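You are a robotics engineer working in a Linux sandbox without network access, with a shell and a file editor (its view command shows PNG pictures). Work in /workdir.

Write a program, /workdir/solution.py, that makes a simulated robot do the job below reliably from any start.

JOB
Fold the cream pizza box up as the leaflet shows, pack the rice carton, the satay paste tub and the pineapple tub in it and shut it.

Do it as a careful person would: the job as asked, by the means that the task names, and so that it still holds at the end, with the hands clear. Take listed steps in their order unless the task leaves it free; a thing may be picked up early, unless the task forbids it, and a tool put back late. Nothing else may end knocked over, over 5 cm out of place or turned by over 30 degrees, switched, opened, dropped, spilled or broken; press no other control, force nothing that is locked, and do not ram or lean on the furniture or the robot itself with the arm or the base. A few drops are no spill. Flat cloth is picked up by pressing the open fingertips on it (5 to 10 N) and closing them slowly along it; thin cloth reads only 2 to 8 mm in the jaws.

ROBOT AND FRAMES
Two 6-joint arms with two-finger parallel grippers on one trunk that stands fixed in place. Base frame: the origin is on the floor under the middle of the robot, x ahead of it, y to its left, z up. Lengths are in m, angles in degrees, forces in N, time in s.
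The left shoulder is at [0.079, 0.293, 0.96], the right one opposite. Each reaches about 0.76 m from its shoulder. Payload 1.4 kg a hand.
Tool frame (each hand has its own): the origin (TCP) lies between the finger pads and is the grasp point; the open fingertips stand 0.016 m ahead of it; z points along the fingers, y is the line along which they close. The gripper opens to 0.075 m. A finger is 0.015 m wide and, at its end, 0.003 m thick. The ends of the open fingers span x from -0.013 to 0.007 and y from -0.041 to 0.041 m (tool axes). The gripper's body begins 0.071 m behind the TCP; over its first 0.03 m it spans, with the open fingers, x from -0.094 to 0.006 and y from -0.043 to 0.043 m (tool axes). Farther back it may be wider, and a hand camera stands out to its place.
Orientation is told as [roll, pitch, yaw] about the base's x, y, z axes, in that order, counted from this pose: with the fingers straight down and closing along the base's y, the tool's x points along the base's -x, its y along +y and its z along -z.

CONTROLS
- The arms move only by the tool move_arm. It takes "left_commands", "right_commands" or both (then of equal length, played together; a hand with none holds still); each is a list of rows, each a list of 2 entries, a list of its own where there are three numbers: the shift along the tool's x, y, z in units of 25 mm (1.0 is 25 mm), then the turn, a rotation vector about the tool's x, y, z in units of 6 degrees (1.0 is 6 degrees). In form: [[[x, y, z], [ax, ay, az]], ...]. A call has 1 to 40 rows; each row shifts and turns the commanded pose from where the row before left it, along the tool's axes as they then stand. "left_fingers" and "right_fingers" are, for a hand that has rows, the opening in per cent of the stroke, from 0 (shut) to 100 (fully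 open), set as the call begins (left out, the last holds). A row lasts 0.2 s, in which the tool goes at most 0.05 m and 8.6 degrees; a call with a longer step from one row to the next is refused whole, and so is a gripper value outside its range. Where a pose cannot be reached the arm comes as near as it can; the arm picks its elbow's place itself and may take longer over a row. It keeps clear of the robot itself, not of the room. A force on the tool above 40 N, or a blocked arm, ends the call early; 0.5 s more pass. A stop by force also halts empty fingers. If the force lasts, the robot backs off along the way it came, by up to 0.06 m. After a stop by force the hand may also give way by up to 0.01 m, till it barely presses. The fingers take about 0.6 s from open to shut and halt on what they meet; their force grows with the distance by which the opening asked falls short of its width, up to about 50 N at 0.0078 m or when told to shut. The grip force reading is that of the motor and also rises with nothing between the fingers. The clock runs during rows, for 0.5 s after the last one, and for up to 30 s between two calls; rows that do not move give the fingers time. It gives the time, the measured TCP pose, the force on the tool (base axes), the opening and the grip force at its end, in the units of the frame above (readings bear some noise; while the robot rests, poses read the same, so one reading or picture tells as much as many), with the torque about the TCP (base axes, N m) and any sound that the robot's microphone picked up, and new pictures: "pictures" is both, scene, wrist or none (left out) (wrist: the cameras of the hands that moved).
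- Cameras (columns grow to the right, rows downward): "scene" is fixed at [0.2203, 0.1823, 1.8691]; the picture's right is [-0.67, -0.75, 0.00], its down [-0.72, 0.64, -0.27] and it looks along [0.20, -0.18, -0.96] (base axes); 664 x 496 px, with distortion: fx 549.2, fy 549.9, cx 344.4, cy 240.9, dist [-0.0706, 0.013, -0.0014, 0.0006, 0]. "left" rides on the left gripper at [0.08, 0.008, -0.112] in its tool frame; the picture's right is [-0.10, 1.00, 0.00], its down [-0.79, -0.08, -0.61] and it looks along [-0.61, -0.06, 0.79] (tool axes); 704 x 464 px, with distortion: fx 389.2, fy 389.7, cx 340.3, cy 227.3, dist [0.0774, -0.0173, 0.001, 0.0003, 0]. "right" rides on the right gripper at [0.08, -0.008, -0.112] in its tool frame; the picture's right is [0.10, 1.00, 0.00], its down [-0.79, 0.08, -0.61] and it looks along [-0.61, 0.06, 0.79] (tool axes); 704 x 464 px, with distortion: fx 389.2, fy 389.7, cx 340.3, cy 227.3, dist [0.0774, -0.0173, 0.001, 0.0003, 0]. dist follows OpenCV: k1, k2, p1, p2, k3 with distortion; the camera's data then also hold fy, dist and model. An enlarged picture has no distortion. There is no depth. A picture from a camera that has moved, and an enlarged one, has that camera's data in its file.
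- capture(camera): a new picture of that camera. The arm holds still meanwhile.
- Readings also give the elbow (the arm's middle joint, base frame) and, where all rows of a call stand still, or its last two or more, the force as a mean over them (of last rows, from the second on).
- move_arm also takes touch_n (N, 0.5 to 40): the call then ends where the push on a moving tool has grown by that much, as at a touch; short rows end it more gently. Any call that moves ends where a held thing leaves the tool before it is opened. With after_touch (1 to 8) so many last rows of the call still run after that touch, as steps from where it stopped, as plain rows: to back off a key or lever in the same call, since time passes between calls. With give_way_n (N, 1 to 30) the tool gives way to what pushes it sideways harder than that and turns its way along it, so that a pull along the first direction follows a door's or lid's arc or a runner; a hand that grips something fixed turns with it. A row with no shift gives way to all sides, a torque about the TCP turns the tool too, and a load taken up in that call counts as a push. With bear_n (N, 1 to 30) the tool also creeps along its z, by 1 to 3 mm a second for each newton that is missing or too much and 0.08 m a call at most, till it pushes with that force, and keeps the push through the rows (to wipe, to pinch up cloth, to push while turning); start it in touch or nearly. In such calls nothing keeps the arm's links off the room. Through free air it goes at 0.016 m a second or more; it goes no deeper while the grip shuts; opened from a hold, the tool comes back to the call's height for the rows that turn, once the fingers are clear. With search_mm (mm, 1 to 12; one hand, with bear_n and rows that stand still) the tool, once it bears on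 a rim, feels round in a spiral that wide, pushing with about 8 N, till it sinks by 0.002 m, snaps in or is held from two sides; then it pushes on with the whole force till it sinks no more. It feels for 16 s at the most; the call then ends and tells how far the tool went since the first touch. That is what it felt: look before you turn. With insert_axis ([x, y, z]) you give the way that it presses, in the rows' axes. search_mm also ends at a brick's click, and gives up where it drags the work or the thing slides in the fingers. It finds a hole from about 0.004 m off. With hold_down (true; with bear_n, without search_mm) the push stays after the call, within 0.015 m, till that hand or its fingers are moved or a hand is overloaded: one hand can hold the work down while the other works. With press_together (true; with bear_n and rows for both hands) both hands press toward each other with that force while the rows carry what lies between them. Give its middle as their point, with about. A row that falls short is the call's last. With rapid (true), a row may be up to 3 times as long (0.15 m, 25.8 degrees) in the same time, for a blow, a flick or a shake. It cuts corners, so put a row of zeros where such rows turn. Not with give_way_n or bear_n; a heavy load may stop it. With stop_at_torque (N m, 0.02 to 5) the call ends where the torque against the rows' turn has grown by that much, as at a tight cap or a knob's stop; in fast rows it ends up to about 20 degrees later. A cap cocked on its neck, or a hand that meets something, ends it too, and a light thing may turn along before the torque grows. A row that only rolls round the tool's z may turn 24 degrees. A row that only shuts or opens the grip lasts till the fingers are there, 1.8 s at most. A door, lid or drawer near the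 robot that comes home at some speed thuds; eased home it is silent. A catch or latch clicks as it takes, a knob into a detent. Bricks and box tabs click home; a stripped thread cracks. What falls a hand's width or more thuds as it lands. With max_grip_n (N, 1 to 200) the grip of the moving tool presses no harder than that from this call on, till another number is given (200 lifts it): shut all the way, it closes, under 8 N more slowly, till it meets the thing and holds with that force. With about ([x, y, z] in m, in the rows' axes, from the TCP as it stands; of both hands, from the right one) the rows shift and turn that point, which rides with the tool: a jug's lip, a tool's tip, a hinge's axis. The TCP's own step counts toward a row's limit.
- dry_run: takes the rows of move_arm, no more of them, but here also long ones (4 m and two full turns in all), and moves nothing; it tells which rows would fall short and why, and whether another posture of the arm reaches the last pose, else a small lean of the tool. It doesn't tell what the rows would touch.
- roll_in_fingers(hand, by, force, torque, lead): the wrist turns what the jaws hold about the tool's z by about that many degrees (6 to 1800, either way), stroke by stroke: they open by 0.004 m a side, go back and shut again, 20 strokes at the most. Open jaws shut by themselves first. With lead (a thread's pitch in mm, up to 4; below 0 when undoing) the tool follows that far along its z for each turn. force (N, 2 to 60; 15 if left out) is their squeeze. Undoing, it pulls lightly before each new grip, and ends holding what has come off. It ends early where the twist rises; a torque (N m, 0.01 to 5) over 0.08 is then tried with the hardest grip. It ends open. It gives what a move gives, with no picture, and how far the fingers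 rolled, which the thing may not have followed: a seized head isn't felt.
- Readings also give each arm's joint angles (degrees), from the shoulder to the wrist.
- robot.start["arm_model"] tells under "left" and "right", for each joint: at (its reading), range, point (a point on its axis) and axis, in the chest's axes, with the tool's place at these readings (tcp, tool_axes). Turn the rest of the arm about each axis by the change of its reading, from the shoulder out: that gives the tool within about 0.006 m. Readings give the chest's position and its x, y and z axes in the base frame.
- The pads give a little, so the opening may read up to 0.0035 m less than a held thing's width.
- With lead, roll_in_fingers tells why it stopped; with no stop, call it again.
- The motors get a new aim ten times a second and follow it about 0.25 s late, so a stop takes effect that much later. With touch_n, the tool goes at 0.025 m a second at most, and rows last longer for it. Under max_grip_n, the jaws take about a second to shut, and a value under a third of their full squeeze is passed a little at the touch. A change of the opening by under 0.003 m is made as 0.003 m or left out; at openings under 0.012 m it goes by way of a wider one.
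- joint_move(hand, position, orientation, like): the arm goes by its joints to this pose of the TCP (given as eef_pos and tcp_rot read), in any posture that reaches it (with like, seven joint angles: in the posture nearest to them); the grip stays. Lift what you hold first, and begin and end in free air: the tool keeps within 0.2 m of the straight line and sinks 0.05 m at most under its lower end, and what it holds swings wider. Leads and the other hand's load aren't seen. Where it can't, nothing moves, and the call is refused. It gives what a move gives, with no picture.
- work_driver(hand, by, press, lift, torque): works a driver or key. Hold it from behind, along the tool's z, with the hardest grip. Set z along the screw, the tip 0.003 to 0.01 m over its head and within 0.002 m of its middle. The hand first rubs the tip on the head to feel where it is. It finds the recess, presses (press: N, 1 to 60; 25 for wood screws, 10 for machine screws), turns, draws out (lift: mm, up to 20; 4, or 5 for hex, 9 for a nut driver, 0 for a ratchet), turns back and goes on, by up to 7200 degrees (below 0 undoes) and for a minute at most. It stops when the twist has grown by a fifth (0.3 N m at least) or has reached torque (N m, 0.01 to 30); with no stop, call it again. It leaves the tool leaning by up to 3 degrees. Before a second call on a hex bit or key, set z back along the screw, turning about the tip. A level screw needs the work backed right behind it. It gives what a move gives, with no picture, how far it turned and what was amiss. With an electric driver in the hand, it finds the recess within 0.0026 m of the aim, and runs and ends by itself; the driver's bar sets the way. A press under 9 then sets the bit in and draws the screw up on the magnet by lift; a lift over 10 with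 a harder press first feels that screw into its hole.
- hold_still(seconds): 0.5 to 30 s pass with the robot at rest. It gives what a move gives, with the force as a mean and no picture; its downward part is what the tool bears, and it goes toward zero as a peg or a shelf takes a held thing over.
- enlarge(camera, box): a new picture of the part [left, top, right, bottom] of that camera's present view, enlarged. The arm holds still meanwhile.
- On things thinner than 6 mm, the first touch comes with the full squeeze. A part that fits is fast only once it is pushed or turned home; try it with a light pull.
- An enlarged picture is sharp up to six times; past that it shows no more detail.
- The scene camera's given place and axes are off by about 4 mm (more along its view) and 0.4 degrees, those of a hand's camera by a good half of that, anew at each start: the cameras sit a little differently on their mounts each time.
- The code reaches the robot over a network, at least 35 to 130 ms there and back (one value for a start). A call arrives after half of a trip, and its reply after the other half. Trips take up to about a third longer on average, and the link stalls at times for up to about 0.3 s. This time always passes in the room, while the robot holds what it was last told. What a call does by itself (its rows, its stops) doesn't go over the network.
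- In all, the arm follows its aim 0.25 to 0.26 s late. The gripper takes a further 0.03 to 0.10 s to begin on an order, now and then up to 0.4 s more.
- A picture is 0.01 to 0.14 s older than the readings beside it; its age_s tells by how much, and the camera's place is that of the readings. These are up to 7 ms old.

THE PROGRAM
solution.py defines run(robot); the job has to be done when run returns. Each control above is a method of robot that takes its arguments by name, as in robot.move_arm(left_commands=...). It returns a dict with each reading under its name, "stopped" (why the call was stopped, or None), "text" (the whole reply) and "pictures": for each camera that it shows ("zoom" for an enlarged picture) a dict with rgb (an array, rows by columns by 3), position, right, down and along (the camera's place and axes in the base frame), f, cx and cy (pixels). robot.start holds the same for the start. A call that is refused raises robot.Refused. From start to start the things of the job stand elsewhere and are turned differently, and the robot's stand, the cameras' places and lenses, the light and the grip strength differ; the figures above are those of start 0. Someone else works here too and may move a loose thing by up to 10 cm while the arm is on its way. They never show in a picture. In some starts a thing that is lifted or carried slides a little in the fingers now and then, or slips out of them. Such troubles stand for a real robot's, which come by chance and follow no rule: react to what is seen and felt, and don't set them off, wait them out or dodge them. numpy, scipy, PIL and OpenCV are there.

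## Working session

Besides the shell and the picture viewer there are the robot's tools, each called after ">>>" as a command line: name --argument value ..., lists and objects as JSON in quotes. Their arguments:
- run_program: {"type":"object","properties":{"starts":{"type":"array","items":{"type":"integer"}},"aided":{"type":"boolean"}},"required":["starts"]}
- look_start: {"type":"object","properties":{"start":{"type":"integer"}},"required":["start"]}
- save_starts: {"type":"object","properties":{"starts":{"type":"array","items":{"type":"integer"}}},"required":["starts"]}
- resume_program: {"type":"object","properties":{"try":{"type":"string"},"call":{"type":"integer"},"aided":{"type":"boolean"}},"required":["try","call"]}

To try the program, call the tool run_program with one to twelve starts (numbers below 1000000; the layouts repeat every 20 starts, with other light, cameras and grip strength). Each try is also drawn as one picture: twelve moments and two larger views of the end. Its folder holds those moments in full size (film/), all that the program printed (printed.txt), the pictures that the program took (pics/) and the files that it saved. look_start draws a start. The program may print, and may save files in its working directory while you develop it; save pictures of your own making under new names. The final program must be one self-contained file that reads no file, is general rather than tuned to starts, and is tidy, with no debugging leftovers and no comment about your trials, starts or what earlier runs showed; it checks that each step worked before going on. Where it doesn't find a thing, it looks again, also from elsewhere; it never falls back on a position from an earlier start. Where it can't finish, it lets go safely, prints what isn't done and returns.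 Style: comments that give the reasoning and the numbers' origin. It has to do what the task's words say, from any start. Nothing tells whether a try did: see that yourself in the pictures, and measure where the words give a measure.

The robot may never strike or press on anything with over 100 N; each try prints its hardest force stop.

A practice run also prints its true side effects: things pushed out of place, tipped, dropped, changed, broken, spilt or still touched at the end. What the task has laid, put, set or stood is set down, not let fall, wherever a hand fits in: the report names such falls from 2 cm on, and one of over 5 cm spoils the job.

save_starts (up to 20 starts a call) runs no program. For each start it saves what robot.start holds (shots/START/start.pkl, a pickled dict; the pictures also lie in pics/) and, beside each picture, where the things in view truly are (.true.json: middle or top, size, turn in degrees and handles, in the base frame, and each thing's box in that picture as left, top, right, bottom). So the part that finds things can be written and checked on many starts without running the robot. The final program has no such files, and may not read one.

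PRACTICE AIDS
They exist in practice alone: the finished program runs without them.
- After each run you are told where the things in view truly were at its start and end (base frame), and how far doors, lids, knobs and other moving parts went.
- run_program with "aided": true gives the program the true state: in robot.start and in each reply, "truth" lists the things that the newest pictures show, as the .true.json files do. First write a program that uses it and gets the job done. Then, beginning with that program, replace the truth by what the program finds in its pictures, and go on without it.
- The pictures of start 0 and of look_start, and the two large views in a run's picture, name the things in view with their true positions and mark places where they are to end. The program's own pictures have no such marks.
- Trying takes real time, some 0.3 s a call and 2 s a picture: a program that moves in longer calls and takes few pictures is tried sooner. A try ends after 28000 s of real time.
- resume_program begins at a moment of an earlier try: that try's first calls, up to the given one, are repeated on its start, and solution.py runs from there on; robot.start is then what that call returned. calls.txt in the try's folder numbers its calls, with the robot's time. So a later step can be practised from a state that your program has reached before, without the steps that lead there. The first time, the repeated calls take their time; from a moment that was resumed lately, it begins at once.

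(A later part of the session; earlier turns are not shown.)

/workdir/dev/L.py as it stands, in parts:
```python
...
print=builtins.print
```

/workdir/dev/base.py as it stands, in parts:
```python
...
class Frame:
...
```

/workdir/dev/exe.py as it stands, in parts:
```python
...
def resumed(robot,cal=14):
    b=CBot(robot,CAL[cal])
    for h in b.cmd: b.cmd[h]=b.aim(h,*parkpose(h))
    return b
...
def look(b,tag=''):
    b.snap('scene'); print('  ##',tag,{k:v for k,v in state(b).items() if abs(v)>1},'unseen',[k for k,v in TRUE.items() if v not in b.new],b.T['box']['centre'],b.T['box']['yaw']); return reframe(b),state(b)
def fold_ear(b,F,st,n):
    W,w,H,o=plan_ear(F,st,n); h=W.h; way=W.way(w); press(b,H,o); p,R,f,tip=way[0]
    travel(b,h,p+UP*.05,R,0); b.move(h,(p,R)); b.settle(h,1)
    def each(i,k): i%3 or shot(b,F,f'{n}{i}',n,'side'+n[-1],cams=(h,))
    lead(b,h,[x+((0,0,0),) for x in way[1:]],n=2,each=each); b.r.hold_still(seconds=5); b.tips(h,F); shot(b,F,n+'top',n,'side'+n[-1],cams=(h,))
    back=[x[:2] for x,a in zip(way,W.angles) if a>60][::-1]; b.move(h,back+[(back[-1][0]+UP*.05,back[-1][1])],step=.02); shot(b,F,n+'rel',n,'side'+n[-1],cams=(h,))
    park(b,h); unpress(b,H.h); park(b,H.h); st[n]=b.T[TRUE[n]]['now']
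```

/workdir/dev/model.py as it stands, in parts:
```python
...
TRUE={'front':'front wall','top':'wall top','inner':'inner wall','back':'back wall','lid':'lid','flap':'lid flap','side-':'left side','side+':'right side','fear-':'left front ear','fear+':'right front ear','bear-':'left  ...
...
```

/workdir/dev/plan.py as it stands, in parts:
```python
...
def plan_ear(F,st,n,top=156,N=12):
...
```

```bash
cd /workdir/dev; cat plan.py exe.py e20.py e22.py
```

```text
def pads(d,tilts,leans,azs=(0,)):
    """orientations in which a finger's pad faces along the level direction d"""
    g=A([(t,l,a,c) for t in tilts for l in leans for a in azs for c in (-1,1)],float)
    D=col(cosd(g[:,2]))*d+col(sind(g[:,2]))*np.cross(UP,d)
    z0=D*col(sind(g[:,0]))-UP*col(cosd(g[:,0])); x0=col(g[:,3])*np.cross(UP,D); c,s=col(cosd(g[:,1])),col(sind(g[:,1]))
    z,x=z0*c-x0*s,x0*c+z0*s; y=np.cross(z,x)
    return g,np.stack([x,y,z],-1),-np.sign(dot(y,D))
def hand_gap(p,R,gap,pts,tip=None,skip=0):
    """least distance of the points to the hand, for each pose"""
    X=((pts-p[...,None,:])@R).astype(np.float32); d=lambda E,X:(X@E[:,:3].T+E[:,3]).max(-1)
    Y=X.copy(); Y[...,1]=abs(Y[...,1])-gap/2; f=d(_FING,Y)
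    if skip: f=np.where(np.linalg.norm(X-tip[...,None,:],axis=-1)<skip,1,f)
    return np.min([f]+[d(E,X) for E in _REST],0).min(-1)
def thin(pts,step):
    return pts[np.unique((pts/step).round().astype(int),axis=0,return_index=True)[1]]
class Option:
    """K ways to lead a tool point through M points"""
    def __init__(s,h,R,tip,P,f,gap,cost,clouds,label=None,skip=.014,margin=5,room=.002):
        K,M=len(R),P.shape[-2]; R=np.broadcast_to(R[:,None] if R.ndim==3 else R,(K,M,3,3)); tip=A(tip,float)
        tip=np.broadcast_to(tip[:,None] if tip.ndim==2 else tip,(K,M,3)); P=np.broadcast_to(P,(K,M,3)); f=np.broadcast_to(A(f,float),(K,M,3))
        p=P-mv(R,tip); q,m=vik(h,p,R); qc=loaded(h,q,f,tip); off=np.linalg.norm(vfk(h,qc)[0][3][0]-p,axis=-1).max(1)
        m=np.minimum(m,np.minimum(qc-QLO,QHI-qc).min(-1)+3).min(1); low=(p[...,2,None]+R[...,2,:]@LOWPTS.T).min((1,2))
        i=np.flatnonzero((m>margin)&(low>.752)&(off<.108)); s.why=[K,int((m>margin).sum()),len(i)]
        C=vcaps(h,np.concatenate([q[i],qc[i]],1),gap); ok=body_gap(h,C).min(1,initial=1)>0; i,C=i[ok],C[ok]; s.why.append(len(i))
        for j,c in enumerate(clouds):
            j=min(j,M-1)
            for part in np.array_split(c[np.argsort(-c[:,2])],len(c)//200+1):
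                if len(part) and len(i): ok=hand_gap(p[i,j],R[i,j],gap,part,tip[i,j],skip)>room; i,C=i[ok],C[ok]
        s.why.append(len(i)); cost=cost+np.clip(15-m,0,None)*.3+off*30; o=np.argsort(cost[i]); i=i[o]; s.C=C[o]
        s.h,s.gap=h,gap; s.p,s.R,s.tip,s.f,s.q,s.qc,s.cost,s.m,s.off=(x[i] for x in (p,R,tip,f,q,qc,cost,m,off))
        s.label=None if label is None else label[i]
    def way(s,k): return [(s.p[k,j],s.R[k,j],s.f[k,j],s.tip[k,j]) for j in range(s.p.shape[1])]
    def tell(s,k): return f'{s.h} {s.label[k] if s.label is not None else k} cost {s.cost[k]:.1f} m {s.m[k]:.0f} off {s.off[k]*1000:.0f}'
def pair(pairs,want=.012,nw=16):
    best=(30,)
    for W,H in pairs:
        for w in range(min(nw,len(W.cost))):
            i=np.arange(len(H.cost)); d=np.ones(len(i)); M=W.q.shape[1]
            for j in [M-1,2*M-1,M//2,M+M//2]+list(range(2*M)):
                c=W.cost[w]+H.cost[i]+np.maximum(0,want-d)*1000; ok=c<best[0]; i,d=i[ok],d[ok]
                if not len(i): break
                d=np.minimum(d,vapart(H.C[i,j//M],W.C[w,j]))
            else:
                c=W.cost[w]+H.cost[i]+np.maximum(0,want-d)*1000; k=c.argmin()
                if c[k]<best[0]: best=c[k],W,w,H,i[k],d[k]
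    if len(best)==1: raise SystemError('no plan '+' | '.join(f'{x.h} {x.why}' for p in pairs for x in p))
    c,W,w,H,o,d=best; print('PLAN',W.tell(w),'| hold',H.tell(o),'| apart',round(d*1000))
    return W,w,H,o
def holders(h,F,spots,N,cl,leans=(0,15,30,45),side=(0,0,0)):
    g,R=hands(F,leans,range(0,360,45),range(0,360,30)); n=len(g); spots=A(spots,float)
    P=np.repeat(A([F.P(*s[:2],3) for s in spots]),n,0)[:,None]; lab=np.c_[np.repeat(spots[:,:2],n,0),np.tile(g,(len(spots),1))]
    cl=thin(cl[cl[:,2]>.7455],.006)
    return Option(h,np.tile(R,(len(spots),1,1)),T0,P,A(side)-N*UP,0,np.repeat(spots[:,2],n)+lab[:,2]*.02,[cl],lab,skip=0,room=.005)
def fam(n): return [n]+[k for c,P in PANELS.items() if P[0]==n for k in fam(c)]
def raised(F,st,names=None):
    c=cloud(F,st,names); return c[c[:,2]>.7445]
def side_path(s,a0,a1=176,y=-45):
    """finger tip (x,z), force (x,z) and angle for overfolding a side"""
    out=[]
    for a in list(np.arange(a0,a1-5,12.))+[a1]:
        c,n=A([cosd(a),sind(a)]),A([-sind(a),cosd(a)]); deep=np.interp(a,[60,90],[16,9])
        edge=44.8*c-1.5*n+A([-deep*sind(8),-deep]); face=np.interp(a,[90,130,176],[36,38,36])*c-2.5*n; w=np.clip((a-78)/12,0,1)
        P=edge*(1-w)+face*w+[81.5,1.5]; P[1]=max(P[1],2); f=np.interp(a,[60,100],[6,7.5])*n-np.interp(a,[20,60],[4,0])*c
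        out.append((a,A([s*P[0],y,P[1]]),A([s*f[0],0,f[1]])))
    return out
def plan_side(F,st,s,a0,N=18):
    n='side'+'-+'[s>0]; pairs=[]; others=raised(F,st,[k for k in PANELS if k not in fam(n)])
    cl=np.vstack([others]+[cloud(F,{**st,n:a},fam(n)) for a in (90,115,140,170)])
    for h,e in (('right',-1),('left',1)):
        g,R,sg=pads(-s*F.ex,(4,8,12),(0,15,30,42)); gap=.045; ys=(20,45,65); tip=np.c_[np.where(g[:,1]>0,.005,0),sg*gap/2,0*sg+.015]
        paths=[side_path(s,a0,y=e*y) for y in ys]; rep_=lambda x:np.repeat(A(x),len(g),0); til=lambda x:np.concatenate([x]*len(ys))
        W=Option(h,til(R),til(tip),rep_([[F.P(*p) for _,p,_ in path] for path in paths]),A([F.R@f for _,_,f in paths[0]]),gap,til(abs(g[:,0]-8)*.1+g[:,1]*.02)+rep_(ys)*.02,[others]*len(paths[0]),np.c_[til(g),rep_(ys)*e]); W.angles=[a for a,_,_ in paths[0]]
        pairs.append((W,holders(OTHER[h],F,[(s*x,-e*v,v*.03+(15-x)*.04) for x in (15,-10) for v in (15,40,65)],N,cl,side=s*F.ex*4)))
    return pair(pairs)
def tipped(F,st,s,a):
    """points of the blank while all but side s is swung up by a about that side's crease"""
    n='side'+'-+'[s>0]; piv=F.P(s*81.5,0,1.5); c=cloud(F,st,[k for k in PANELS if k not in fam(n)])
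    c=piv+(c-piv)@rv(s*F.ey,a).T; return c[c[:,2]>.7455]
def plan_seesaw(F,st,s,top=50,N=20):
    b=st.get('side'+'+-'[s>0],0); angs=[0,3,6,10,15,21,28,35,42,top]; pairs=[]; piv=F.P(s*81.5,0,1.5); d=s*F.ex
    cl=np.vstack([tipped(F,st,s,a) for a in (top/2,top+8)])
    for h in ('right','left'):
        g,R,sg=pads(d,(8,14),(0,15,30,42)); gap=.06; ys=(-70,-30,15,60); tip=np.c_[np.where(g[:,1]>0,.005,0),sg*gap/2,0*sg+.015]
        deep=min(10,44.8*sind(b)); e=[F.P(-s*(81.5+44.8*cosd(b)),y,1+44.8*sind(b)) for y in ys]
        P=A([[piv+rv(s*F.ey,a)@(x-piv)-UP*deep/1000 for a in angs] for x in e]); f=A([rv(s*F.ey,a)@(d*np.interp(a,[20,50],[7,4])+UP*min(2,a*.2)) for a in angs])
        rep_=lambda x:np.repeat(A(x),len(g),0); til=lambda x:np.concatenate([x]*len(ys))
        W=Option(h,til(R),til(tip),rep_(P),f,gap,til(abs(g[:,0]-14)*.05+g[:,1]*.03)+abs(rep_(ys)-20)*.015,[],np.c_[til(g),rep_(ys)]); W.angles=angs
        pairs.append((W,holders(OTHER[h],F,[(s*94,v,abs(v-30)*.02) for v in (-60,-30,0,30,60)],N,cl)))
    return pair(pairs)
def _edge(a,b,n): return np.linspace(a,b,n)
FPTS=np.vstack([_edge((x0,s*3,16),(x1,s*y1,z1),34) for s in (-1,1) for x0,x1,y1,z1 in ((6,7,25,-52),(-6,-94,20,-35),(0,-30,25,-52))]+[_edge((-6,0,16),(-94,0,-35),34)])/1000
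def touch_path(F,st,n,spot,angles,R):
    """where the shut fingers' tip has to be to bear on panel n's outer face at spot"""
    P=[]; C=[]; N=[]; poly=PANELS[n][3]; X=(FPTS-T0)@np.swapaxes(R,-1,-2)@F.R*1000
    for j,a in enumerate(angles):
        Q,t=posed({**st,n:a})[n]; sp=A(spot,float); sp=sp[j] if sp.ndim==2 else sp; Y=(X if X.ndim==3 else X[:,j])@Q+[*sp,0]
        c=Y[np.arange(len(Y)),np.where(_inside(poly,Y),Y[...,2],-99).argmax(-1)]; C.append(c); N.append(F.R@Q[:,2])
        P.append(F.P(*(Q@[*sp,0]+t))-c[:,2:]*N[-1]/1000)
    return np.stack(P,1),np.stack(C,1),A(N)
def hold_spots(kind):
    if kind=='f': return [(x,y,abs(y-60)*.005+abs(x)*.01) for x in (-35,0,35) for y in (20,60,108)]
    return [(x,y,abs(y+40)*.005+abs(x)*.01) for x in (-35,0,35) for y in (-10,-45,-110)]
def plan_ear(F,st,n,top=156,N=12):
    s=1 if n[-1]=='+' else -1; e=-1 if n[0]=='f' else 1; a0=min(st.get(n,0),60)-16; angs=np.linspace(a0,top,int((top-a0)/20)+2); pairs=[]
    g,R0=hands(F,(0,12,24,36),range(0,360,30),range(0,360,20)); ks=(0,.3,.6,.9)
    R=np.concatenate([A([rv(UP,s*e*k*(a-70)) for a in angs])[None]@R0[:,None] for k in ks]); g=np.c_[np.tile(g,(len(ks),1)),np.repeat(ks,len(R0))]
    P,C,Nn=touch_path(F,st,n,(s*95,e*124),angs,R); lever=abs(C[...,1])-83.5; tipping=(abs(C[...,0])-81.5)/np.maximum(lever,1)*cosd(angs)
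    cost=np.clip(tipping.max(1)-.35,0,9)*6+np.clip(-tipping.min(1)-.35,0,9)*1.5+C[...,2].mean(1)*.1+g[:,0]*.01+g[:,3]*.5
    ok=(C[...,2].max(1)<22)&(lever.min(1)>20)&(cost<7); g,R,P,cost=np.c_[g,tipping.max(1),tipping.min(1)][ok].round(2),R[ok],P[ok],cost[ok]
    others=thin(raised(F,st,[k for k in PANELS if k!=n]),.006); cl=np.vstack([others]+[cloud(F,{**st,n:a},[n]) for a in (60,110,150)])
    for h in ('right','left'):
        W=Option(h,R,T0,P,Nn*1.5,0,cost,[others]*len(angs),g,skip=0,room=.003); W.angles=angs
        pairs.append((W,holders(OTHER[h],F,hold_spots(n[0]),N,cl,leans=(0,20,40))))
    return pair(pairs)
def parkpose(h): sg=SG[h]; return A([.27,.42*sg,1.0]),rpy(0,0,30*sg)
def travel(b,h,p,R,f=None,up=.06,top=.86):
    p0,R0=b.true(h); b.trim[h]=np.zeros(6); a=p0+UP*max(0,min(.12,max(top-p0[2],up*(p0[2]<.9)))); c=p+UP*max(0,top-p[2])
    while ik(h,a,R0)[1]<1 and a[2]>p0[2]: a=a-UP*.01
    qa,qb=ik(h,a,R0)[0],ik(h,c,R)[0]; n=int(abs(qb-qa).max()/6)+1
    way=[(a,R0)]+[fk(h,qa+(qb-qa)*k/n)[:2] for k in range(1,n+1)]; z0=min(a[2],c[2])
    way=[(x+UP*max(0,z0-x[2]),X) for x,X in way]
    b.move(h,way[0],step=.04); b.move(h,way[1:]+[(p,R)],f,step=.04)
def park(b,*hs):
    for h in hs: travel(b,h,*parkpose(h))
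    print('parked',hs,b.last['t'])
def resumed(robot,cal=14):
    b=CBot(robot,CAL[cal])
    for h in b.cmd: b.cmd[h]=b.aim(h,*parkpose(h))
    return b
def press(b,H,o):
    p,R,f,tip=H.way(o)[0]; h=H.h; travel(b,h,p+UP*.03,R,0); b.move(h,(p+UP*.008,R)); b.settle(h)
    b.move(h,[(p,R),(p,R,-5*UP,tip)],step=.004); b.move(h,(p,R,f,tip),step=.01)
def unpress(b,h):
    p,R=b.want[h]; b.move(h,[(p,R,-2*UP,T0),(p+UP*.03,R)],step=.01)
def lead(b,h,steps,tol=.003,n=3,fmax=14,gain=.7,each=None,**kw):
    """steps: p,R,f,tip,free"""
    off=b.trim[h].copy()
    for i,(p,R,f,tip,u) in enumerate(steps):
        p=p+f*.0006; goal=p+R@tip; u=A(u,float)
        for k in range(n):
            t,T=b.true(h); e=goal-t-T@tip; pp=p-u*(u@e)*(k>0); q=ik(h,pp,R)[0]; J=fk(h,q)[2]
            ff=np.degrees(J.T@np.r_[f,np.cross(R@tip,f)]/KQ)
            b.play({h:b.line(b.cmd[h],fk(h,q-b.dq(h,q)+ff+off)[:2],.02)},**kw)
            if b.last['stopped'] or 'out of reach' in b.last['text'] or 'other arm' in b.last['text']: raise SystemError('short')
            t,T=b.true(h); e=goal-t-T@tip; slack=u*(u@e); e=e-slack
            new=off+gain*(ik(h,p-slack,R)[0]-ik(h,t,T)[0]); tot=np.linalg.norm(np.linalg.lstsq(J.T,KQ*np.radians(new+ff),rcond=None)[0][:3])
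            if tot<max(fmax,np.linalg.norm(f)+3): off=new
            if np.linalg.norm(e)<tol: break
        b.want[h]=(p,R)
        if each: each(i,k)
def shot(b,F,tag,*names,cams=('right',)):
    for c in cams: b.snap(c,c[0]+tag)
    bx=b.T['box']; print('  ##',tag,'t',b.last['t'],' '.join(f"{k}={b.T[TRUE[k]]['now']}{'' if TRUE[k] in b.new else '?'}" if TRUE[k] in b.T else '' for k in names),'box',F.inv(A(bx['centre'])),bx['yaw'],bx['tilt'])
def reframe(b): bx=b.T['box']; return Frame(bx['centre'],bx['yaw'])
def overfold_side(b,F,st,s,a0,N=22):
    W,w,H,o=plan_side(F,st,s,a0,N); h=W.h; n='side'+'-+'[s>0]; way=W.way(w); press(b,H,o); b.tips(H.h,F)
    p,R,f,tip=way[0]; out=s*F.ex
    travel(b,h,p+out*.012+UP*.03,R,60); b.move(h,(p+out*.012,R)); b.settle(h); b.move(h,(p,R,-out*4,tip),step=.005); b.tips(h,F)
    steps=[(p,R,f,tip,(0,0,0)) for (p,R,f,tip),a in zip(way,W.angles)]
    def each(i,k): b.tips(h,F,f'{W.angles[i]:.0f} {k}'); i%2 or shot(b,F,f'{n}{i}',n,'fear'+n[-1],'bear'+n[-1],cams=(h,))
    lead(b,h,steps,each=each); p,R,f,tip=way[-1]
    b.move(h,(p,R,-UP*14,tip),step=.01); b.tips(h,F); shot(b,F,n+'down',n,cams=(h,))
    b.move(h,[w[:2] for w in way[:5:-1]]+[(way[6][0]+out*.012+UP*.04,R)],step=.01); shot(b,F,n+'rel',n,'fear'+n[-1],'bear'+n[-1],cams=(h,))
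    park(b,h); unpress(b,H.h); park(b,H.h)
def seesaw(b,F,st,s,top=50):
    W,w,H,o=plan_seesaw(F,st,s,top); h=W.h; n='side'+'-+'[s>0]; way=W.way(w); press(b,H,o); b.tips(H.h,F)
    p,R,f,tip=way[0]; out=-s*F.ex; flat=st.get('side'+'+-'[s>0],0)<3
    travel(b,h,p+out*.007+UP*.03,R,80); b.move(h,(p+out*.007+UP*.008,R)); b.settle(h)
    b.move(h,[(p+out*.007,R),(p+out*.007,R,-UP*2*flat,tip)],step=.003); b.move(h,(p,R,f-UP*2*flat,tip),step=.004); b.tips(h,F)
    for i,j in ((1,4),(4,7),(7,10)):
        b.move(h,way[i:j],step=.01); b.tips(h,F); shot(b,F,f'ss{n}{i}',n,'side'+'+-'[s>0],'back','lid','wing'+n[-1],cams=(h,H.h))
    p=way[3][0]; b.move(h,[(w[0],R,w[2]*.5,tip) for w in way[:3:-1]]+[(p+out*.015,R),(p+out*.015+UP*.04,R)],step=.02); shot(b,F,f'ss{n}rel',n,'back','lid','wing'+n[-1],cams=(h,H.h))
    park(b,h); unpress(b,H.h); park(b,H.h); shot(b,F,f'ss{n}end',n,'back','lid','wing'+n[-1],cams=('scene',))
def state(b): return {k:b.T[v]['now'] for k,v in TRUE.items() if v in b.T}
def look(b,tag=''):
    b.snap('scene'); print('  ##',tag,{k:v for k,v in state(b).items() if abs(v)>1},'unseen',[k for k,v in TRUE.items() if v not in b.new],b.T['box']['centre'],b.T['box']['yaw']); return reframe(b),state(b)
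def fold_ear(b,F,st,n):
    W,w,H,o=plan_ear(F,st,n); h=W.h; way=W.way(w); press(b,H,o); p,R,f,tip=way[0]
    travel(b,h,p+UP*.05,R,0); b.move(h,(p,R)); b.settle(h,1)
    def each(i,k): i%3 or shot(b,F,f'{n}{i}',n,'side'+n[-1],cams=(h,))
    lead(b,h,[x+((0,0,0),) for x in way[1:]],n=2,each=each); b.r.hold_still(seconds=5); b.tips(h,F); shot(b,F,n+'top',n,'side'+n[-1],cams=(h,))
    back=[x[:2] for x,a in zip(way,W.angles) if a>60][::-1]; b.move(h,back+[(back[-1][0]+UP*.05,back[-1][1])],step=.02); shot(b,F,n+'rel',n,'side'+n[-1],cams=(h,))
    park(b,h); unpress(b,H.h); park(b,H.h); st[n]=b.T[TRUE[n]]['now']
def run(robot):
    b=CBot(robot,CAL[14]); park(b,'left','right')
    seesaw(b,*look(b),1)
    seesaw(b,*look(b),-1)
    F,st=look(b); overfold_side(b,F,st,1,st['side+'])
    F,st=look(b); overfold_side(b,F,st,-1,st['side-']); look(b)
def run(robot):
    b=resumed(robot); st={'side-':89.4,'side+':82.4,'fear-':-31.4,'bear-':-31.5}
    for n in ('fear+','fear-','bear+','bear-'):
        F,_=look(b); fold_ear(b,F,st,n)
    look(b)
```

View /workdir/v/leaf.png

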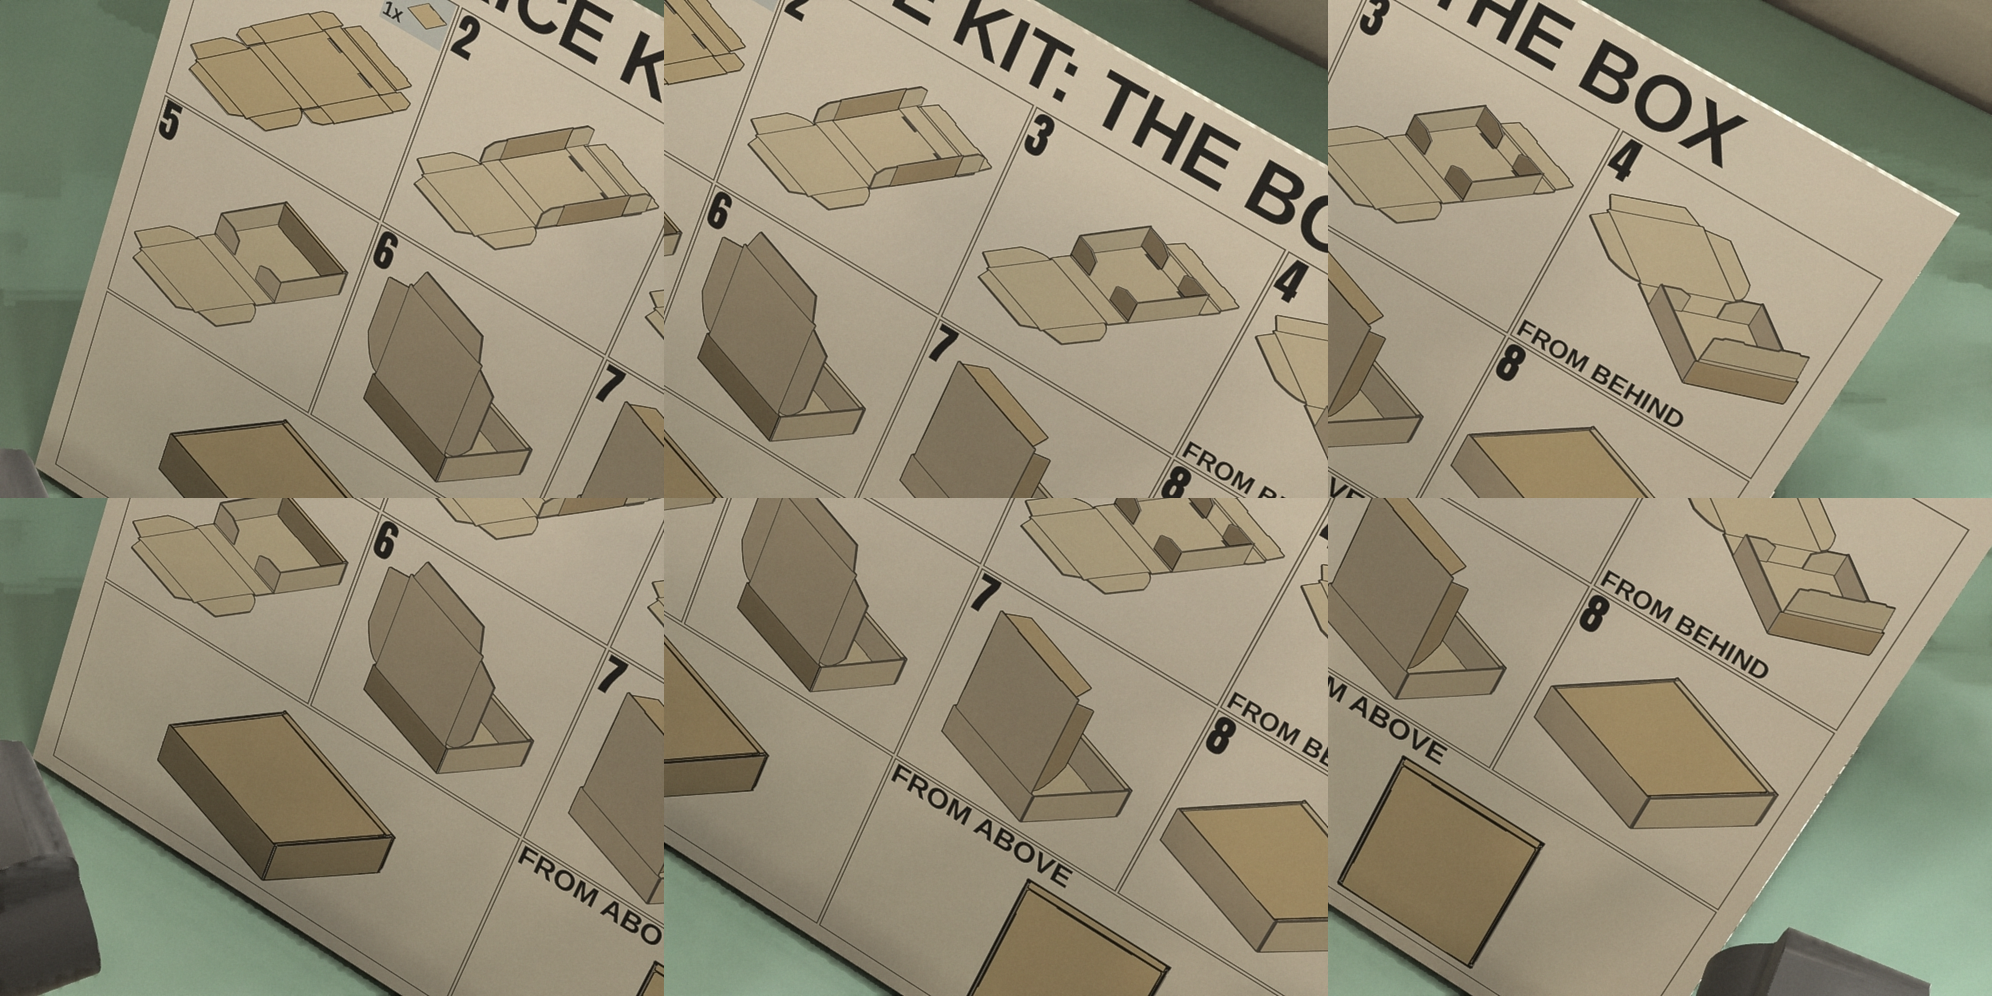

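View /workdir/start0/pics/000_scene.png

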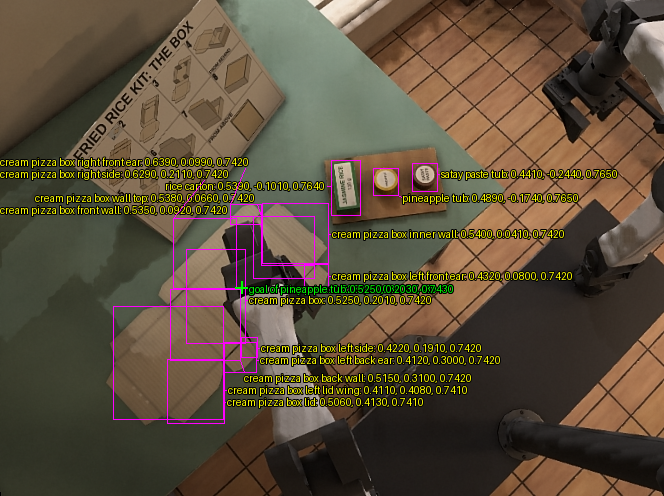

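```bash
cd /workdir; cat dev/chk.py dev/L.py dev/mont.py; ls runs/040*; ls runs/040*/film; dev/lg 040 | tail -40
```

```text
# offline checker + renderer
from scipy.spatial import ConvexHull
CAPS=[(0,0,[-35,-35,-250],[-15,7,-35],35),(0,0,[0,-9,9],[-5,11,7],39),(1,0,[-5,21,-54],[-15,-9,-24],28),(1,0,[-72,0,-1],[8,0,-2],33),(2,0,[0,0,0],[0,0,60],30),
 (3,0,[-91,-46,-83],[-91,46,-83],3),(3,0,[-44,-44,-96],[-44,44,-96],3),(3,0,[-4,-45,-77],[-4,45,-77],3),(3,0,[-91,-46,-83],[-4,-45,-77],3),(3,0,[-91,46,-83],[-4,45,-77],3),(3,0,[-21,0,-134],[79,0,-118],6),(3,0,[86,0,-110],[97,0,-124],12)]
for s in (-1,1): CAPS+=[(3,s,[8,2*s,18],[-3,16*s,-48],2),(3,s,[-3,4*s,14],[-88,11*s,-48],2),(3,s,[13,29*s,-43],[-96,24*s,-53],2),(3,s,[0,3*s,14],[-96,24*s,-53],2),(3,s,[5,3*s,14],[10,27*s,-45],2)]
_CL=A([c[0] for c in CAPS]); _CS=A([c[1] for c in CAPS]); _CP=A([[c[2],c[3]] for c in CAPS])/1000.; _CR=A([c[4] for c in CAPS])/1000.
def caps(h,p,R,g=0):
    Lk=links(h,p,R); O=A([l[0] for l in Lk])[_CL]; Q=A([l[1] for l in Lk])[_CL]; P=_CP.copy(); P[:,:,1]+=(_CS*g/2)[:,None]
    return np.einsum('cij,ckj->cki',Q,P)+O[:,None]
def apart(l,r):
    a=caps('left',*l); b=caps('right',*r)
    d=segdist(a[:,None,0],a[:,None,1],b[None,:,0],b[None,:,1])-_CR[:,None]-_CR[None]
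    k=np.unravel_index(d.argmin(),d.shape); return round(d.min()*1000),(int(k[0]),int(k[1]))
def _cyl(a,b,r,n=10):
    a,b=A(a,float),A(b,float); z=unit(b-a); x=unit(np.cross(z,[.3,.5,.8])); y=np.cross(z,x); c=[r*(np.cos(t)*x+np.sin(t)*y) for t in np.arange(n)*2*np.pi/n]
    return A([e+k for e in (a,b) for k in c])
def solids(h,p,R,g=0):
    out=[]; T=lambda v:p+A(v)@R.T/1000
    for s in (-1,1):
        y=lambda v:s*(g*500+v)
        out.append(T([(6,y(0),16),(-6,y(0),16),(6,y(3),16),(-6,y(3),16),(7,y(0),-50),(7,y(25),-50),(-94,y(0),-35),(-94,y(0),-52),(-94,y(22),-36),(-94,y(25),-52)]))
    out.append(T([(x,y,z) for x in (-94,6) for y in (-43,43) for z in (-55,-101)]))
    out.append(T(_cyl((-44,0,-101),(-44,0,-190),30)))
    out.append(T([(x,y,z) for x in (70,100) for y in (-21,21) for z in (-105,-135)])); out.append(T(_cyl((-21,0,-134),(79,0,-122),8)))
    c=caps(h,p,R,g); q,_,_,(S,E,J4,W)=ik(h,p,R)
    out+=[_cyl(*c[3],.033),_cyl(J4,W,.028),_cyl(E,J4,.033),_cyl(S,E,.035)]
    return out
def low(h,p,R,g=0): return round((min(s[:,2].min() for s in solids(h,p,R,g)[2:8])-.74)*1000)
def check(h,p,R,g=0):
    q,m,reach,_=ik(h,p,R); return f'{h[0]} q {q.round(0)} m {m:.0f} reach {reach*1000:.0f} low {low(h,p,R,g)}'
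def box_solids(F,angles):
    out=[]
    for n,(Q,t) in posed(angles).items():
        v=A([(x,y,z) for x,y in PANELS[n][3] for z in (0,TH)])@Q.T+t; out.append(F.c+v@F.R.T/1000)
    return out
def render(groups,look,az,el,size=500,span=.5):
    d=A([cosd(el)*cosd(az),cosd(el)*sind(az),sind(el)]); rt=unit(np.cross(UP,d)); up=np.cross(d,rt); sc=size/span
    im=np.full((size,size,3),235,np.uint8); zb=np.full((size,size),-9.); yy,xx=np.mgrid[:size,:size]
    for col,ss in groups:
        for v in ss:
            H=ConvexHull(v,qhull_options='QJ'); P=np.c_[(v-look)@rt*sc+size/2,-(v-look)@up*sc+size/2,(v-look)@d]
            for tri,eq in zip(H.simplices,H.equations):
                if eq[:3]@d<=1e-3: continue
                a=P[tri]; x0,y0=np.clip(np.floor(a[:,:2].min(0)).astype(int),0,size); x1,y1=np.clip(np.ceil(a[:,:2].max(0)).astype(int)+1,0,size)
                M=np.c_[a[:,:2],np.ones(3)]
                if x1<=x0 or y1<=y0 or abs(np.linalg.det(M))<1e-3: continue
                w=np.stack([xx[y0:y1,x0:x1],yy[y0:y1,x0:x1],np.ones((y1-y0,x1-x0))],-1)@np.linalg.inv(M); z=w@a[:,2]; m=(w.min(-1)>=-1e-6)&(z>zb[y0:y1,x0:x1])
                zb[y0:y1,x0:x1][m]=z[m]; im[y0:y1,x0:x1][m]=np.clip(A(col)*(.55+.3*eq[:3]@d+.25*eq[:3]@unit([.3,.2,1])),0,255)
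    e=(abs(cv2.Laplacian(zb,cv2.CV_64F))>.004); im[e]//=2
    return im
def scene(F,angles,l=None,r=None,views=((180,35),(-90,20),(180,89)),**kw):
    G=[((120,190,235),box_solids(F,angles))]
    if l: G.append(((220,150,120),solids('left',*l)))
    if r: G.append(((130,200,130),solids('right',*r)))
    return np.hstack([render(G,F.c+[0,0,.06],a+F.yaw,e,**kw) for a,e in views])
import glob,json,time
for _f in ('base','kin','vk','model','pnp','arm','plan','exe','caps','chk'): exec(open(f'/workdir/dev/{_f}.py').read())
print=builtins.print
import sys,cv2,numpy as np,glob,os
# mont.py DIR cols width names...
d=sys.argv[1]; d=sorted(glob.glob('/workdir/runs/*'))[-1] if d=='last' else (glob.glob(f'/workdir/runs/{d}*')[0] if not os.path.isdir(d) else d)
cols=int(sys.argv[2]); w=int(sys.argv[3]); ims=[]
for n in sys.argv[4:]:
    for f in sorted(glob.glob(f'{d}/{n}.png'),key=os.path.getmtime):
        im=cv2.imread(f); g=im.mean(); 
        if g<90: im=(255*(im/255.)**(np.log(.37)/np.log(g/255))).astype(np.uint8)
        im=cv2.resize(im,(w,int(w*0.7)),interpolation=cv2.INTER_AREA); cv2.putText(im,os.path.basename(f)[:-4],(4,16),0,0.55,(0,0,255),2); ims.append(im)
while len(ims)%cols: ims.append(ims[0]*0)
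cv2.imwrite('/workdir/v/g.png',np.vstack([np.hstack(ims[k:k+cols]) for k in range(0,len(ims),cols)]))
calls.txt
data.pkl
film
film.png
lbear+0.pkl
lbear+0.png
lbear+3.pkl
lbear+3.png
lbear+6.pkl
lbear+6.png
lbear+9.pkl
lbear+9.png
lbear+rel.pkl
lbear+rel.png
lbear+top.pkl
lbear+top.png
lbear-0.pkl
lbear-0.png
lbear-3.pkl
lbear-3.png
lbear-6.pkl
lbear-6.png
lbear-9.pkl
lbear-9.png
lbear-rel.pkl
lbear-rel.png
lbear-top.pkl
lbear-top.png
log.txt
pics
printed.txt
rfear+0.pkl
rfear+0.png
rfear+3.pkl
rfear+3.png
rfear+6.pkl
rfear+6.png
rfear+9.pkl
rfear+9.png
rfear+rel.pkl
rfear+rel.png
rfear+top.pkl
rfear+top.png
rfear-0.pkl
rfear-0.png
rfear-3.pkl
rfear-3.png
rfear-6.pkl
rfear-6.png
rfear-9.pkl
rfear-9.png
rfear-rel.pkl
rfear-rel.png
rfear-top.pkl
rfear-top.png
solution.py
00_111s.png
01_135s.png
02_160s.png
03_180s.png
04_214s.png
05_253s.png
06_286s.png
07_321s.png
08_376s.png
09_400s.png
10_455s.png
11_495s.png
  ## fear+9 t 300.5 fear+=142.2 side+=72.7 box [0. 0. 1.] -3.0 0
 r t 300.5 [ 62.7 -60.4  30.3]  F [-2. -0.  1.]
  ## fear+top t 300.5 fear+=142.5 side+=72.7 box [0. 0. 1.] -3.0 0
  ## fear+rel t 308.7 fear+=83.2 side+=72.7 box [0. 0. 1.] -3.0 0
parked ('right',) 314.3
parked ('left',) 321.2
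  ##  {'side-': 89.4, 'side+': 72.7, 'fear-': -31.4, 'fear+': 83.2, 'bear-': -31.4, 'wing-': 1.2, 'wing+': 1.2} unseen ['front', 'side-', 'side+', 'fear+'] [0.385, 0.035, 0.742] -3.0
PLAN right [ 30. 240. 240.] cost 2.5 m 30 off 14 | hold left [  0.  60.   0.   0. 150.] cost 0.8 m 41 off 26 | apart 40
  ## fear-0 t 340.8 fear-=-31.4 side-=89.4 box [0. 0. 1.] -3.0 0
  ## fear-3 t 345.9 fear-=7.5 side-=93.5 box [0. 0. 1.] -3.0 0
  ## fear-6 t 351.2 fear-=22.2 side-=103.2 box [6.8 3.4 3. ] 0.0 1
  ## fear-9 t 356.3 fear-=21.6 side-=103.8 box [17.4 11.9  3. ] 6.0 1
 r t 358.1 [-53.6 -50.9  32.9]  F [-3. -2.  0.]
  ## fear-top t 358.1 fear-=20.1 side-=103.2 box [17.4 11.9  3. ] 6.0 1
  ## fear-rel t 366.3 fear-=4.1 side-=89.6 box [18.4 12.   1. ] 6.0 0
parked ('right',) 373.2
parked ('left',) 379.7
  ##  {'inner': 1.4, 'side-': 89.6, 'side+': 72.7, 'fear-': 4.1, 'fear+': 83.0, 'bear-': -31.4, 'wing-': 1.2, 'wing+': 1.1} unseen ['front', 'side-', 'side+', 'fear+'] [0.403, 0.044, 0.741] 6.0
PLAN left [ 15.  60. 260.] cost 1.6 m 18 off 11 | hold right [   0. -110.    0.    0.  150.] cost 1.3 m 34 off 33 | apart 61
  ## bear+0 t 398.9 bear+=1.4 side+=82.7 box [0. 0. 2.] 6.0 0
  ## bear+3 t 403.4 bear+=34.7 side+=91.9 box [0. 0. 3.] 6.0 1
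  ## bear+6 t 407.7 bear+=106.5 side+=78.7 box [-1.   0.1  2. ] 6.0 0
  ## bear+9 t 411.2 bear+=152.2 side+=75.3 box [-1.   0.1  1. ] 6.0 0
 l t 411.2 [67.8 57.9 29.9]  F [-1.  1.  0.]
  ## bear+top t 411.2 bear+=152.1 side+=75.3 box [-1.   0.1  1. ] 6.0 0
  ## bear+rel t 419.3 bear+=89.1 side+=75.2 box [-1.   0.1  1. ] 6.0 0
parked ('left',) 424.6
parked ('right',) 431.9
  ##  {'inner': 1.3, 'side-': 89.5, 'side+': 75.2, 'fear-': 4.0, 'fear+': 83.0, 'bear-': -31.3, 'bear+': 89.1, 'wing-': 1.1, 'wing+': 1.1} unseen ['front', 'side-', 'side+', 'fear+'] [0.402, 0.044, 0.
PLAN left [ 30. 120. 100.] cost 2.5 m 20 off 14 | hold right [  0. -45.   0.   0. 240.] cost 1.2 m 15 off 36 | apart 19
  ## bear-0 t 455.6 bear-=-30.1 side-=89.5 box [0. 0. 1.] 6.0 0
  ## bear-3 t 459.1 bear-=13.0 side-=90.3 box [0. 0. 1.] 6.0 0
  ## bear-6 t 464.3 bear-=40.8 side-=93.4 box [ 5.7 -3.6  1. ] 3.0 0
  ## bear-9 t 469.5 bear-=141.5 side-=86.7 box [ 13.3 -16.5   1. ] 3.0 0
 l t 471.3 [-58.   55.7  29.9]  F [ 2.  0. -2.]
  ## bear-top t 471.3 bear-=158.5 side-=79.9 box [ 13.5 -15.5   1. ] 3.0 0
  ## bear-rel t 479.3 bear-=93.5 side-=78.9 box [ 13.5 -15.5   1. ] 3.0 0
parked ('left',) 485.3
parked ('right',) 494.4
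  ##  {'inner': 1.1, 'side-': 78.9, 'side+': 75.2, 'fear-': 3.9, 'fear+': 82.7, 'bear-': 93.5, 'bear+': 88.9, 'wing-': 1.1} unseen ['front', 'side-', 'side+', 'fear+'] [0.417, 0.03, 0.741] 2.0
```

```bash
cd /workdir; cat > dev/e23.py <<'E'
def run(robot):
    b=resumed(robot); st={'side-':89.4,'side+':72.7,'fear-':-31.4,'bear-':-31.5,'fear+':83}
    for n in ('fear-','bear+','bear-'):
        F,s=look(b); fold_ear(b,F,st,n); st['side'+n[-1]]=b.T[TRUE['side'+n[-1]]]['now']
    look(b)
E
dev/mk e23
```

```text
(no output)
```

>>> resume_program --try "040" --call 239 --aided true

```text
refused: try: one of 029_start14, 030_start14, 031_start14, 032_start14, 033_start14, 034_start14, 035_start14, 036_start14, 037_start14, 038_start14, 039_start14, 040_start14
```

>>> resume_program --try "040_start14" --call 239 --aided true

```text
start 14: the program crashed; ended at 321 s after 1 calls; force stops 0; side effects: none; picture: runs/041_start14/film.png
truly, at the start (base frame, m): cream pizza box middle [0.385, 0.036, 0.742], turned -4.0 degrees; rice carton middle [0.541, -0.269, 0.764], turned -99.0 degrees; cream pizza box inside top [0.385, 0.038, 0.743], turned -4.0 degrees; satay paste tub middle [0.37, -0.243, 0.765], turned -99.0 degrees; pineapple tub middle [0.454, -0.256, 0.765], turned -99.0 degrees; cream pizza box left side middle [0.281, 0.043, 0.742], turned to -0.0 degrees (shut 90.0, open 0.0); cream pizza box left back ear middle [0.288, 0.151, 0.742], turned to -0.0 degrees (shut 90.0, open 0.0); rice kit board middle [0.454, -0.256, 0.744], turned -99.0 degrees; cream pizza box back wall middle [0.392, 0.145, 0.742], turned to -0.0 degrees (shut 90.0, open 0.0); cream pizza box inner wall middle [0.374, -0.124, 0.742], turned to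 0.0 degrees (shut 90.0, open 0.0); cream pizza box wall top middle [0.376, -0.099, 0.742], turned to 0.0 degrees (shut 90.0, open 0.0); cream pizza box left front ear middle [0.274, -0.069, 0.742], turned to -0.0 degrees (shut 90.0, open 0.0); cream pizza box front wall middle [0.377, -0.073, 0.742], turned to -0.0 degrees (shut 90.0, open 0.0); cream pizza box right side middle [0.489, 0.029, 0.742], turned to -0.0 degrees (shut 90.0, open 0.0); cream pizza box left lid wing middle [0.305, 0.258, 0.741], turned to 0.0 degrees (shut 90.0, open 0.0); cream pizza box right back ear middle [0.496, 0.137, 0.742], turned to -0.0 degrees (shut 90.0, open 0.0)
truly, at the end (base frame, m): cream pizza box middle [0.385, 0.035, 0.742], turned -3.0 degrees; rice carton middle [0.541, -0.269, 0.764], turned -99.0 degrees; cream pizza box inside top [0.385, 0.036, 0.743], turned -3.0 degrees; satay paste tub middle [0.37, -0.243, 0.765], turned -99.0 degrees; pineapple tub middle [0.454, -0.256, 0.765], turned -99.0 degrees; cream pizza box lid flap middle [0.403, 0.347, 0.742], turned to 0.0 degrees (shut 90.0, open 0.0); cream pizza box left lid wing middle [0.304, 0.256, 0.742], turned to 1.2 degrees (shut 90.0, open 0.0); cream pizza box lid middle [0.398, 0.247, 0.742], turned to -0.6 degrees (shut 90.0, open 0.0); rice kit board middle [0.454, -0.256, 0.744], turned -99.0 degrees; cream pizza box left back ear middle [0.297, 0.145, 0.764], turned to -31.4 degrees (shut 90.0, open 0.0); cream pizza box right lid wing middle [0.492, 0.245, 0.742], turned to 1.2 degrees (shut 90.0, open 0.0); cream pizza box back wall middle [0.392, 0.144, 0.742], turned to 0.5 degrees (shut 90.0, open 0.0); cream pizza box inner wall middle [0.376, -0.126, 0.742], turned to -0.0 degrees (shut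 90.0, open 0.0); cream pizza box left front ear middle [0.283, -0.067, 0.764], turned to -31.4 degrees (shut 90.0, open 0.0); cream pizza box wall top middle [0.377, -0.1, 0.742], turned to 0.1 degrees (shut 90.0, open 0.0); cream pizza box right back ear middle [0.48, 0.138, 0.763], turned to -0.6 degrees (shut 90.0, open 0.0)
truly, parts that move: cream pizza box left side turns from 90 (shut) to 0 (open) degrees: -0 at the start, -0 to 89.4 on the way, 89.4 at the end; cream pizza box left back ear turns from 90 (shut) to 0 (open) degrees: -0 at the start, -31.5 to -0 on the way, -31.4 at the end; cream pizza box back wall turns from 90 (shut) to 0 (open) degrees: -0 at the start, -0 to 0.5 on the way, 0.5 at the end; cream pizza box inner wall turns from 90 (shut) to 0 (open) degrees: 0 at the start, 0 to 0 on the way, -0 at the end; cream pizza box wall top turns from 90 (shut) to 0 (open) degrees: 0 at the start, 0 to 0.1 on the way, 0.1 at the end; cream pizza box left front ear turns from 90 (shut) to 0 (open) degrees: -0 at the start, -31.4 to -0 on the way, -31.4 at the end; cream pizza box front wall turns from 90 (shut) to 0 (open) degrees: -0 at the start, -0.1 to 0.3 on the way, -0 at the end; cream pizza box right side turns from 90 (shut) to 0 (open) degrees: -0 at the start, -0 to 93.9 on the way, 72.7 at the end
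Traceback (most recent call last):
  File "solution.py", line 578, in run
    F,s=look(b); fold_ear(b,F,st,n); st['side'+n[-1]]=b.T[TRUE['side'+n[-1]]]['now']
                 ~~~~~~~~^^^^^^^^^^
  File "solution.py", line 569, in fold_ear
    W,w,H,o=plan_ear(F,st,n); h=W.h; way=W.way(w); press(b,H,o); p,R,f,tip=way[0]
            ~~~~~~~~^^^^^^^^
  File "solution.py", line 505, in plan_ear
    return pair(pairs)
  File "solution.py", line 437, in pair
    if len(best)==1: raise SystemError('no plan '+' | '.join(f'{x.h} {x.why}' for p in pairs for x in p))
                     ^^^^^^^^^^^^^^^^^^^^^^^^^^^^^^^^^^^^^^^^^^^^^^^^^^^^^^^^^^^^^^^^^^^^^^^^^^^^^^^^^^^^
SystemError: no plan right [381, 2, 2, 0, 0] | left [1836, 987, 861, 849, 553] | left [381, 52, 52, 13, 13] | right [1836, 503, 442, 431, 252]
```

```bash
cd /workdir; dev/lg
```

```text
  ##  {'fear-': -31.4, 'bear-': -31.4, 'wing-': 1.2, 'wing+': 1.2} unseen ['front', 'side-', 'side+', 'fear+'] [0.385, 0.035, 0.742] -3.0
    return pair(pairs)
  File "solution.py", line 437, in pair
    if len(best)==1: raise SystemError('no plan '+' | '.join(f'{x.h} {x.why}' for p in pairs for x in p))
                     ^^^^^^^^^^^^^^^^^^^^^^^^^^^^^^^^^^^^^^^^^^^^^^^^^^^^^^^^^^^^^^^^^^^^^^^^^^^^^^^^^^^^
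SystemError: no plan right [381, 2, 2, 0, 0] | left [1836, 987, 861, 849, 553] | left [381, 52, 52, 13, 13] | right [1836, 503, 442, 431, 252]
```

```bash
cd /workdir; sed -i 's/ok=(C\[...,2\].max(1)<22)&(lever.min(1)>20)&(cost<7)/ok=(lever.min(1)>18)\&(cost<9)/' dev/plan.py; cat > /tmp/t.py <<'E'
exec(open('/workdir/dev/L.py').read())
F=Frame([.385,.035],-3); st={'side-':89.4,'side+':72.7,'fear-':-31.4,'bear-':-31.5,'fear+':83}
for n in ('fear-','bear+','bear-'):
    t=time.time(); W,w,H,o=plan_ear(F,st,n); print(time.time()-t,W.why); st[n]=88
E
python3 /tmp/t.py
```

```text
PLAN right [ 24.   270.   140.     0.     0.62  -0.33] cost 4.8 m 21 off 12 | hold left [  0.  60.   0.   0. 150.] cost 0.8 m 41 off 28 | apart 65
1.7193207740783691 [951, 124, 118, 35, 16]
PLAN left [ 24.   120.   240.     0.3    0.57  -0.33] cost 3.7 m 13 off 10 | hold right [   0. -110.    0.    0.  150.] cost 1.3 m 48 off 33 | apart 67
0.7575881481170654 [1029, 134, 127, 127, 122]
PLAN left [ 24.   120.   220.     0.3    0.36  -0.33] cost 3.3 m 10 off 14 | hold right [  0. -45.   0.   0. 210.] cost 1.1 m 23 off 35 | apart 28
1.5575966835021973 [929, 243, 228, 149, 70]
```

```bash
cd /workdir; dev/mk e23
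```

```text
(no output)
```

>>> resume_program --try "040_start14" --call 239 --aided true

```text
start 14: the program ran to its end; ended at 480 s after 121 calls; force stops 0; side effects: none; picture: runs/042_start14/film.png
truly, at the start (base frame, m): cream pizza box middle [0.385, 0.036, 0.742], turned -4.0 degrees; rice carton middle [0.541, -0.269, 0.764], turned -99.0 degrees; cream pizza box inside top [0.385, 0.038, 0.743], turned -4.0 degrees; satay paste tub middle [0.37, -0.243, 0.765], turned -99.0 degrees; pineapple tub middle [0.454, -0.256, 0.765], turned -99.0 degrees; cream pizza box left side middle [0.281, 0.043, 0.742], turned to -0.0 degrees (shut 90.0, open 0.0); cream pizza box left back ear middle [0.288, 0.151, 0.742], turned to -0.0 degrees (shut 90.0, open 0.0); rice kit board middle [0.454, -0.256, 0.744], turned -99.0 degrees; cream pizza box back wall middle [0.392, 0.145, 0.742], turned to -0.0 degrees (shut 90.0, open 0.0); cream pizza box inner wall middle [0.374, -0.124, 0.742], turned to 0.0 degrees (shut 90.0, open 0.0); cream pizza box wall top middle [0.376, -0.099, 0.742], turned to 0.0 degrees (shut 90.0, open 0.0); cream pizza box left front ear middle [0.274, -0.069, 0.742], turned to -0.0 degrees (shut 90.0, open 0.0); cream pizza box front wall middle [0.377, -0.073, 0.742], turned to -0.0 degrees (shut 90.0, open 0.0); cream pizza box right side middle [0.489, 0.029, 0.742], turned to -0.0 degrees (shut 90.0, open 0.0); cream pizza box left lid wing middle [0.305, 0.258, 0.741], turned to 0.0 degrees (shut 90.0, open 0.0); cream pizza box right back ear middle [0.496, 0.137, 0.742], turned to -0.0 degrees (shut 90.0, open 0.0)
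truly, at the end (base frame, m): cream pizza box middle [0.385, 0.034, 0.741], turned -3.0 degrees; rice carton middle [0.541, -0.269, 0.764], turned -99.0 degrees; cream pizza box inside top [0.385, 0.036, 0.743], turned -3.0 degrees; satay paste tub middle [0.37, -0.243, 0.765], turned -99.0 degrees; pineapple tub middle [0.454, -0.256, 0.765], turned -99.0 degrees; cream pizza box lid flap middle [0.403, 0.347, 0.742], turned to 0.1 degrees (shut 90.0, open 0.0); cream pizza box left lid wing middle [0.303, 0.256, 0.742], turned to 1.1 degrees (shut 90.0, open 0.0); cream pizza box lid middle [0.397, 0.247, 0.742], turned to -0.5 degrees (shut 90.0, open 0.0); rice kit board middle [0.454, -0.256, 0.744], turned -99.0 degrees; cream pizza box right lid wing middle [0.492, 0.245, 0.742], turned to 1.0 degrees (shut 90.0, open 0.0); cream pizza box left back ear middle [0.331, 0.12, 0.767], turned to 91.9 degrees (shut 90.0, open 0.0); cream pizza box back wall middle [0.391, 0.144, 0.742], turned to 0.4 degrees (shut 90.0, open 0.0); cream pizza box inner wall middle [0.376, -0.126, 0.742], turned to -0.0 degrees (shut 90.0, open 0.0); cream pizza box right back ear middle [0.452, 0.113, 0.769], turned to 93.0 degrees (shut 90.0, open 0.0); cream pizza box wall top middle [0.377, -0.101, 0.742], turned to 0.2 degrees (shut 90.0, open 0.0); cream pizza box left front ear middle [0.325, -0.045, 0.767], turned to 91.2 degrees (shut 90.0, open 0.0)
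truly, parts that move: cream pizza box left side turns from 90 (shut) to 0 (open) degrees: -0 at the start, -0 to 89.4 on the way, 83.9 at the end; cream pizza box left back ear turns from 90 (shut) to 0 (open) degrees: -0 at the start, -31.4 to 157 on the way, 91.9 at the end; cream pizza box back wall turns from 90 (shut) to 0 (open) degrees: -0 at the start, -0.6 to 0.5 on the way, 0.4 at the end; cream pizza box inner wall turns from 90 (shut) to 0 (open) degrees: 0 at the start, 0 to 0 on the way, -0 at the end; cream pizza box wall top turns from 90 (shut) to 0 (open) degrees: 0 at the start, 0 to 0.2 on the way, 0.2 at the end; cream pizza box left front ear turns from 90 (shut) to 0 (open) degrees: -0 at the start, -31.4 to 156 on the way, 91.2 at the end; cream pizza box front wall turns from 90 (shut) to 0 (open) degrees: -0 at the start, -0 to 1.8 on the way, 0 at the end; cream pizza box right side turns from 90 (shut) to 0 (open) degrees: -0 at the start, -0 to 78.7 on the way, 75.8 at the end
```

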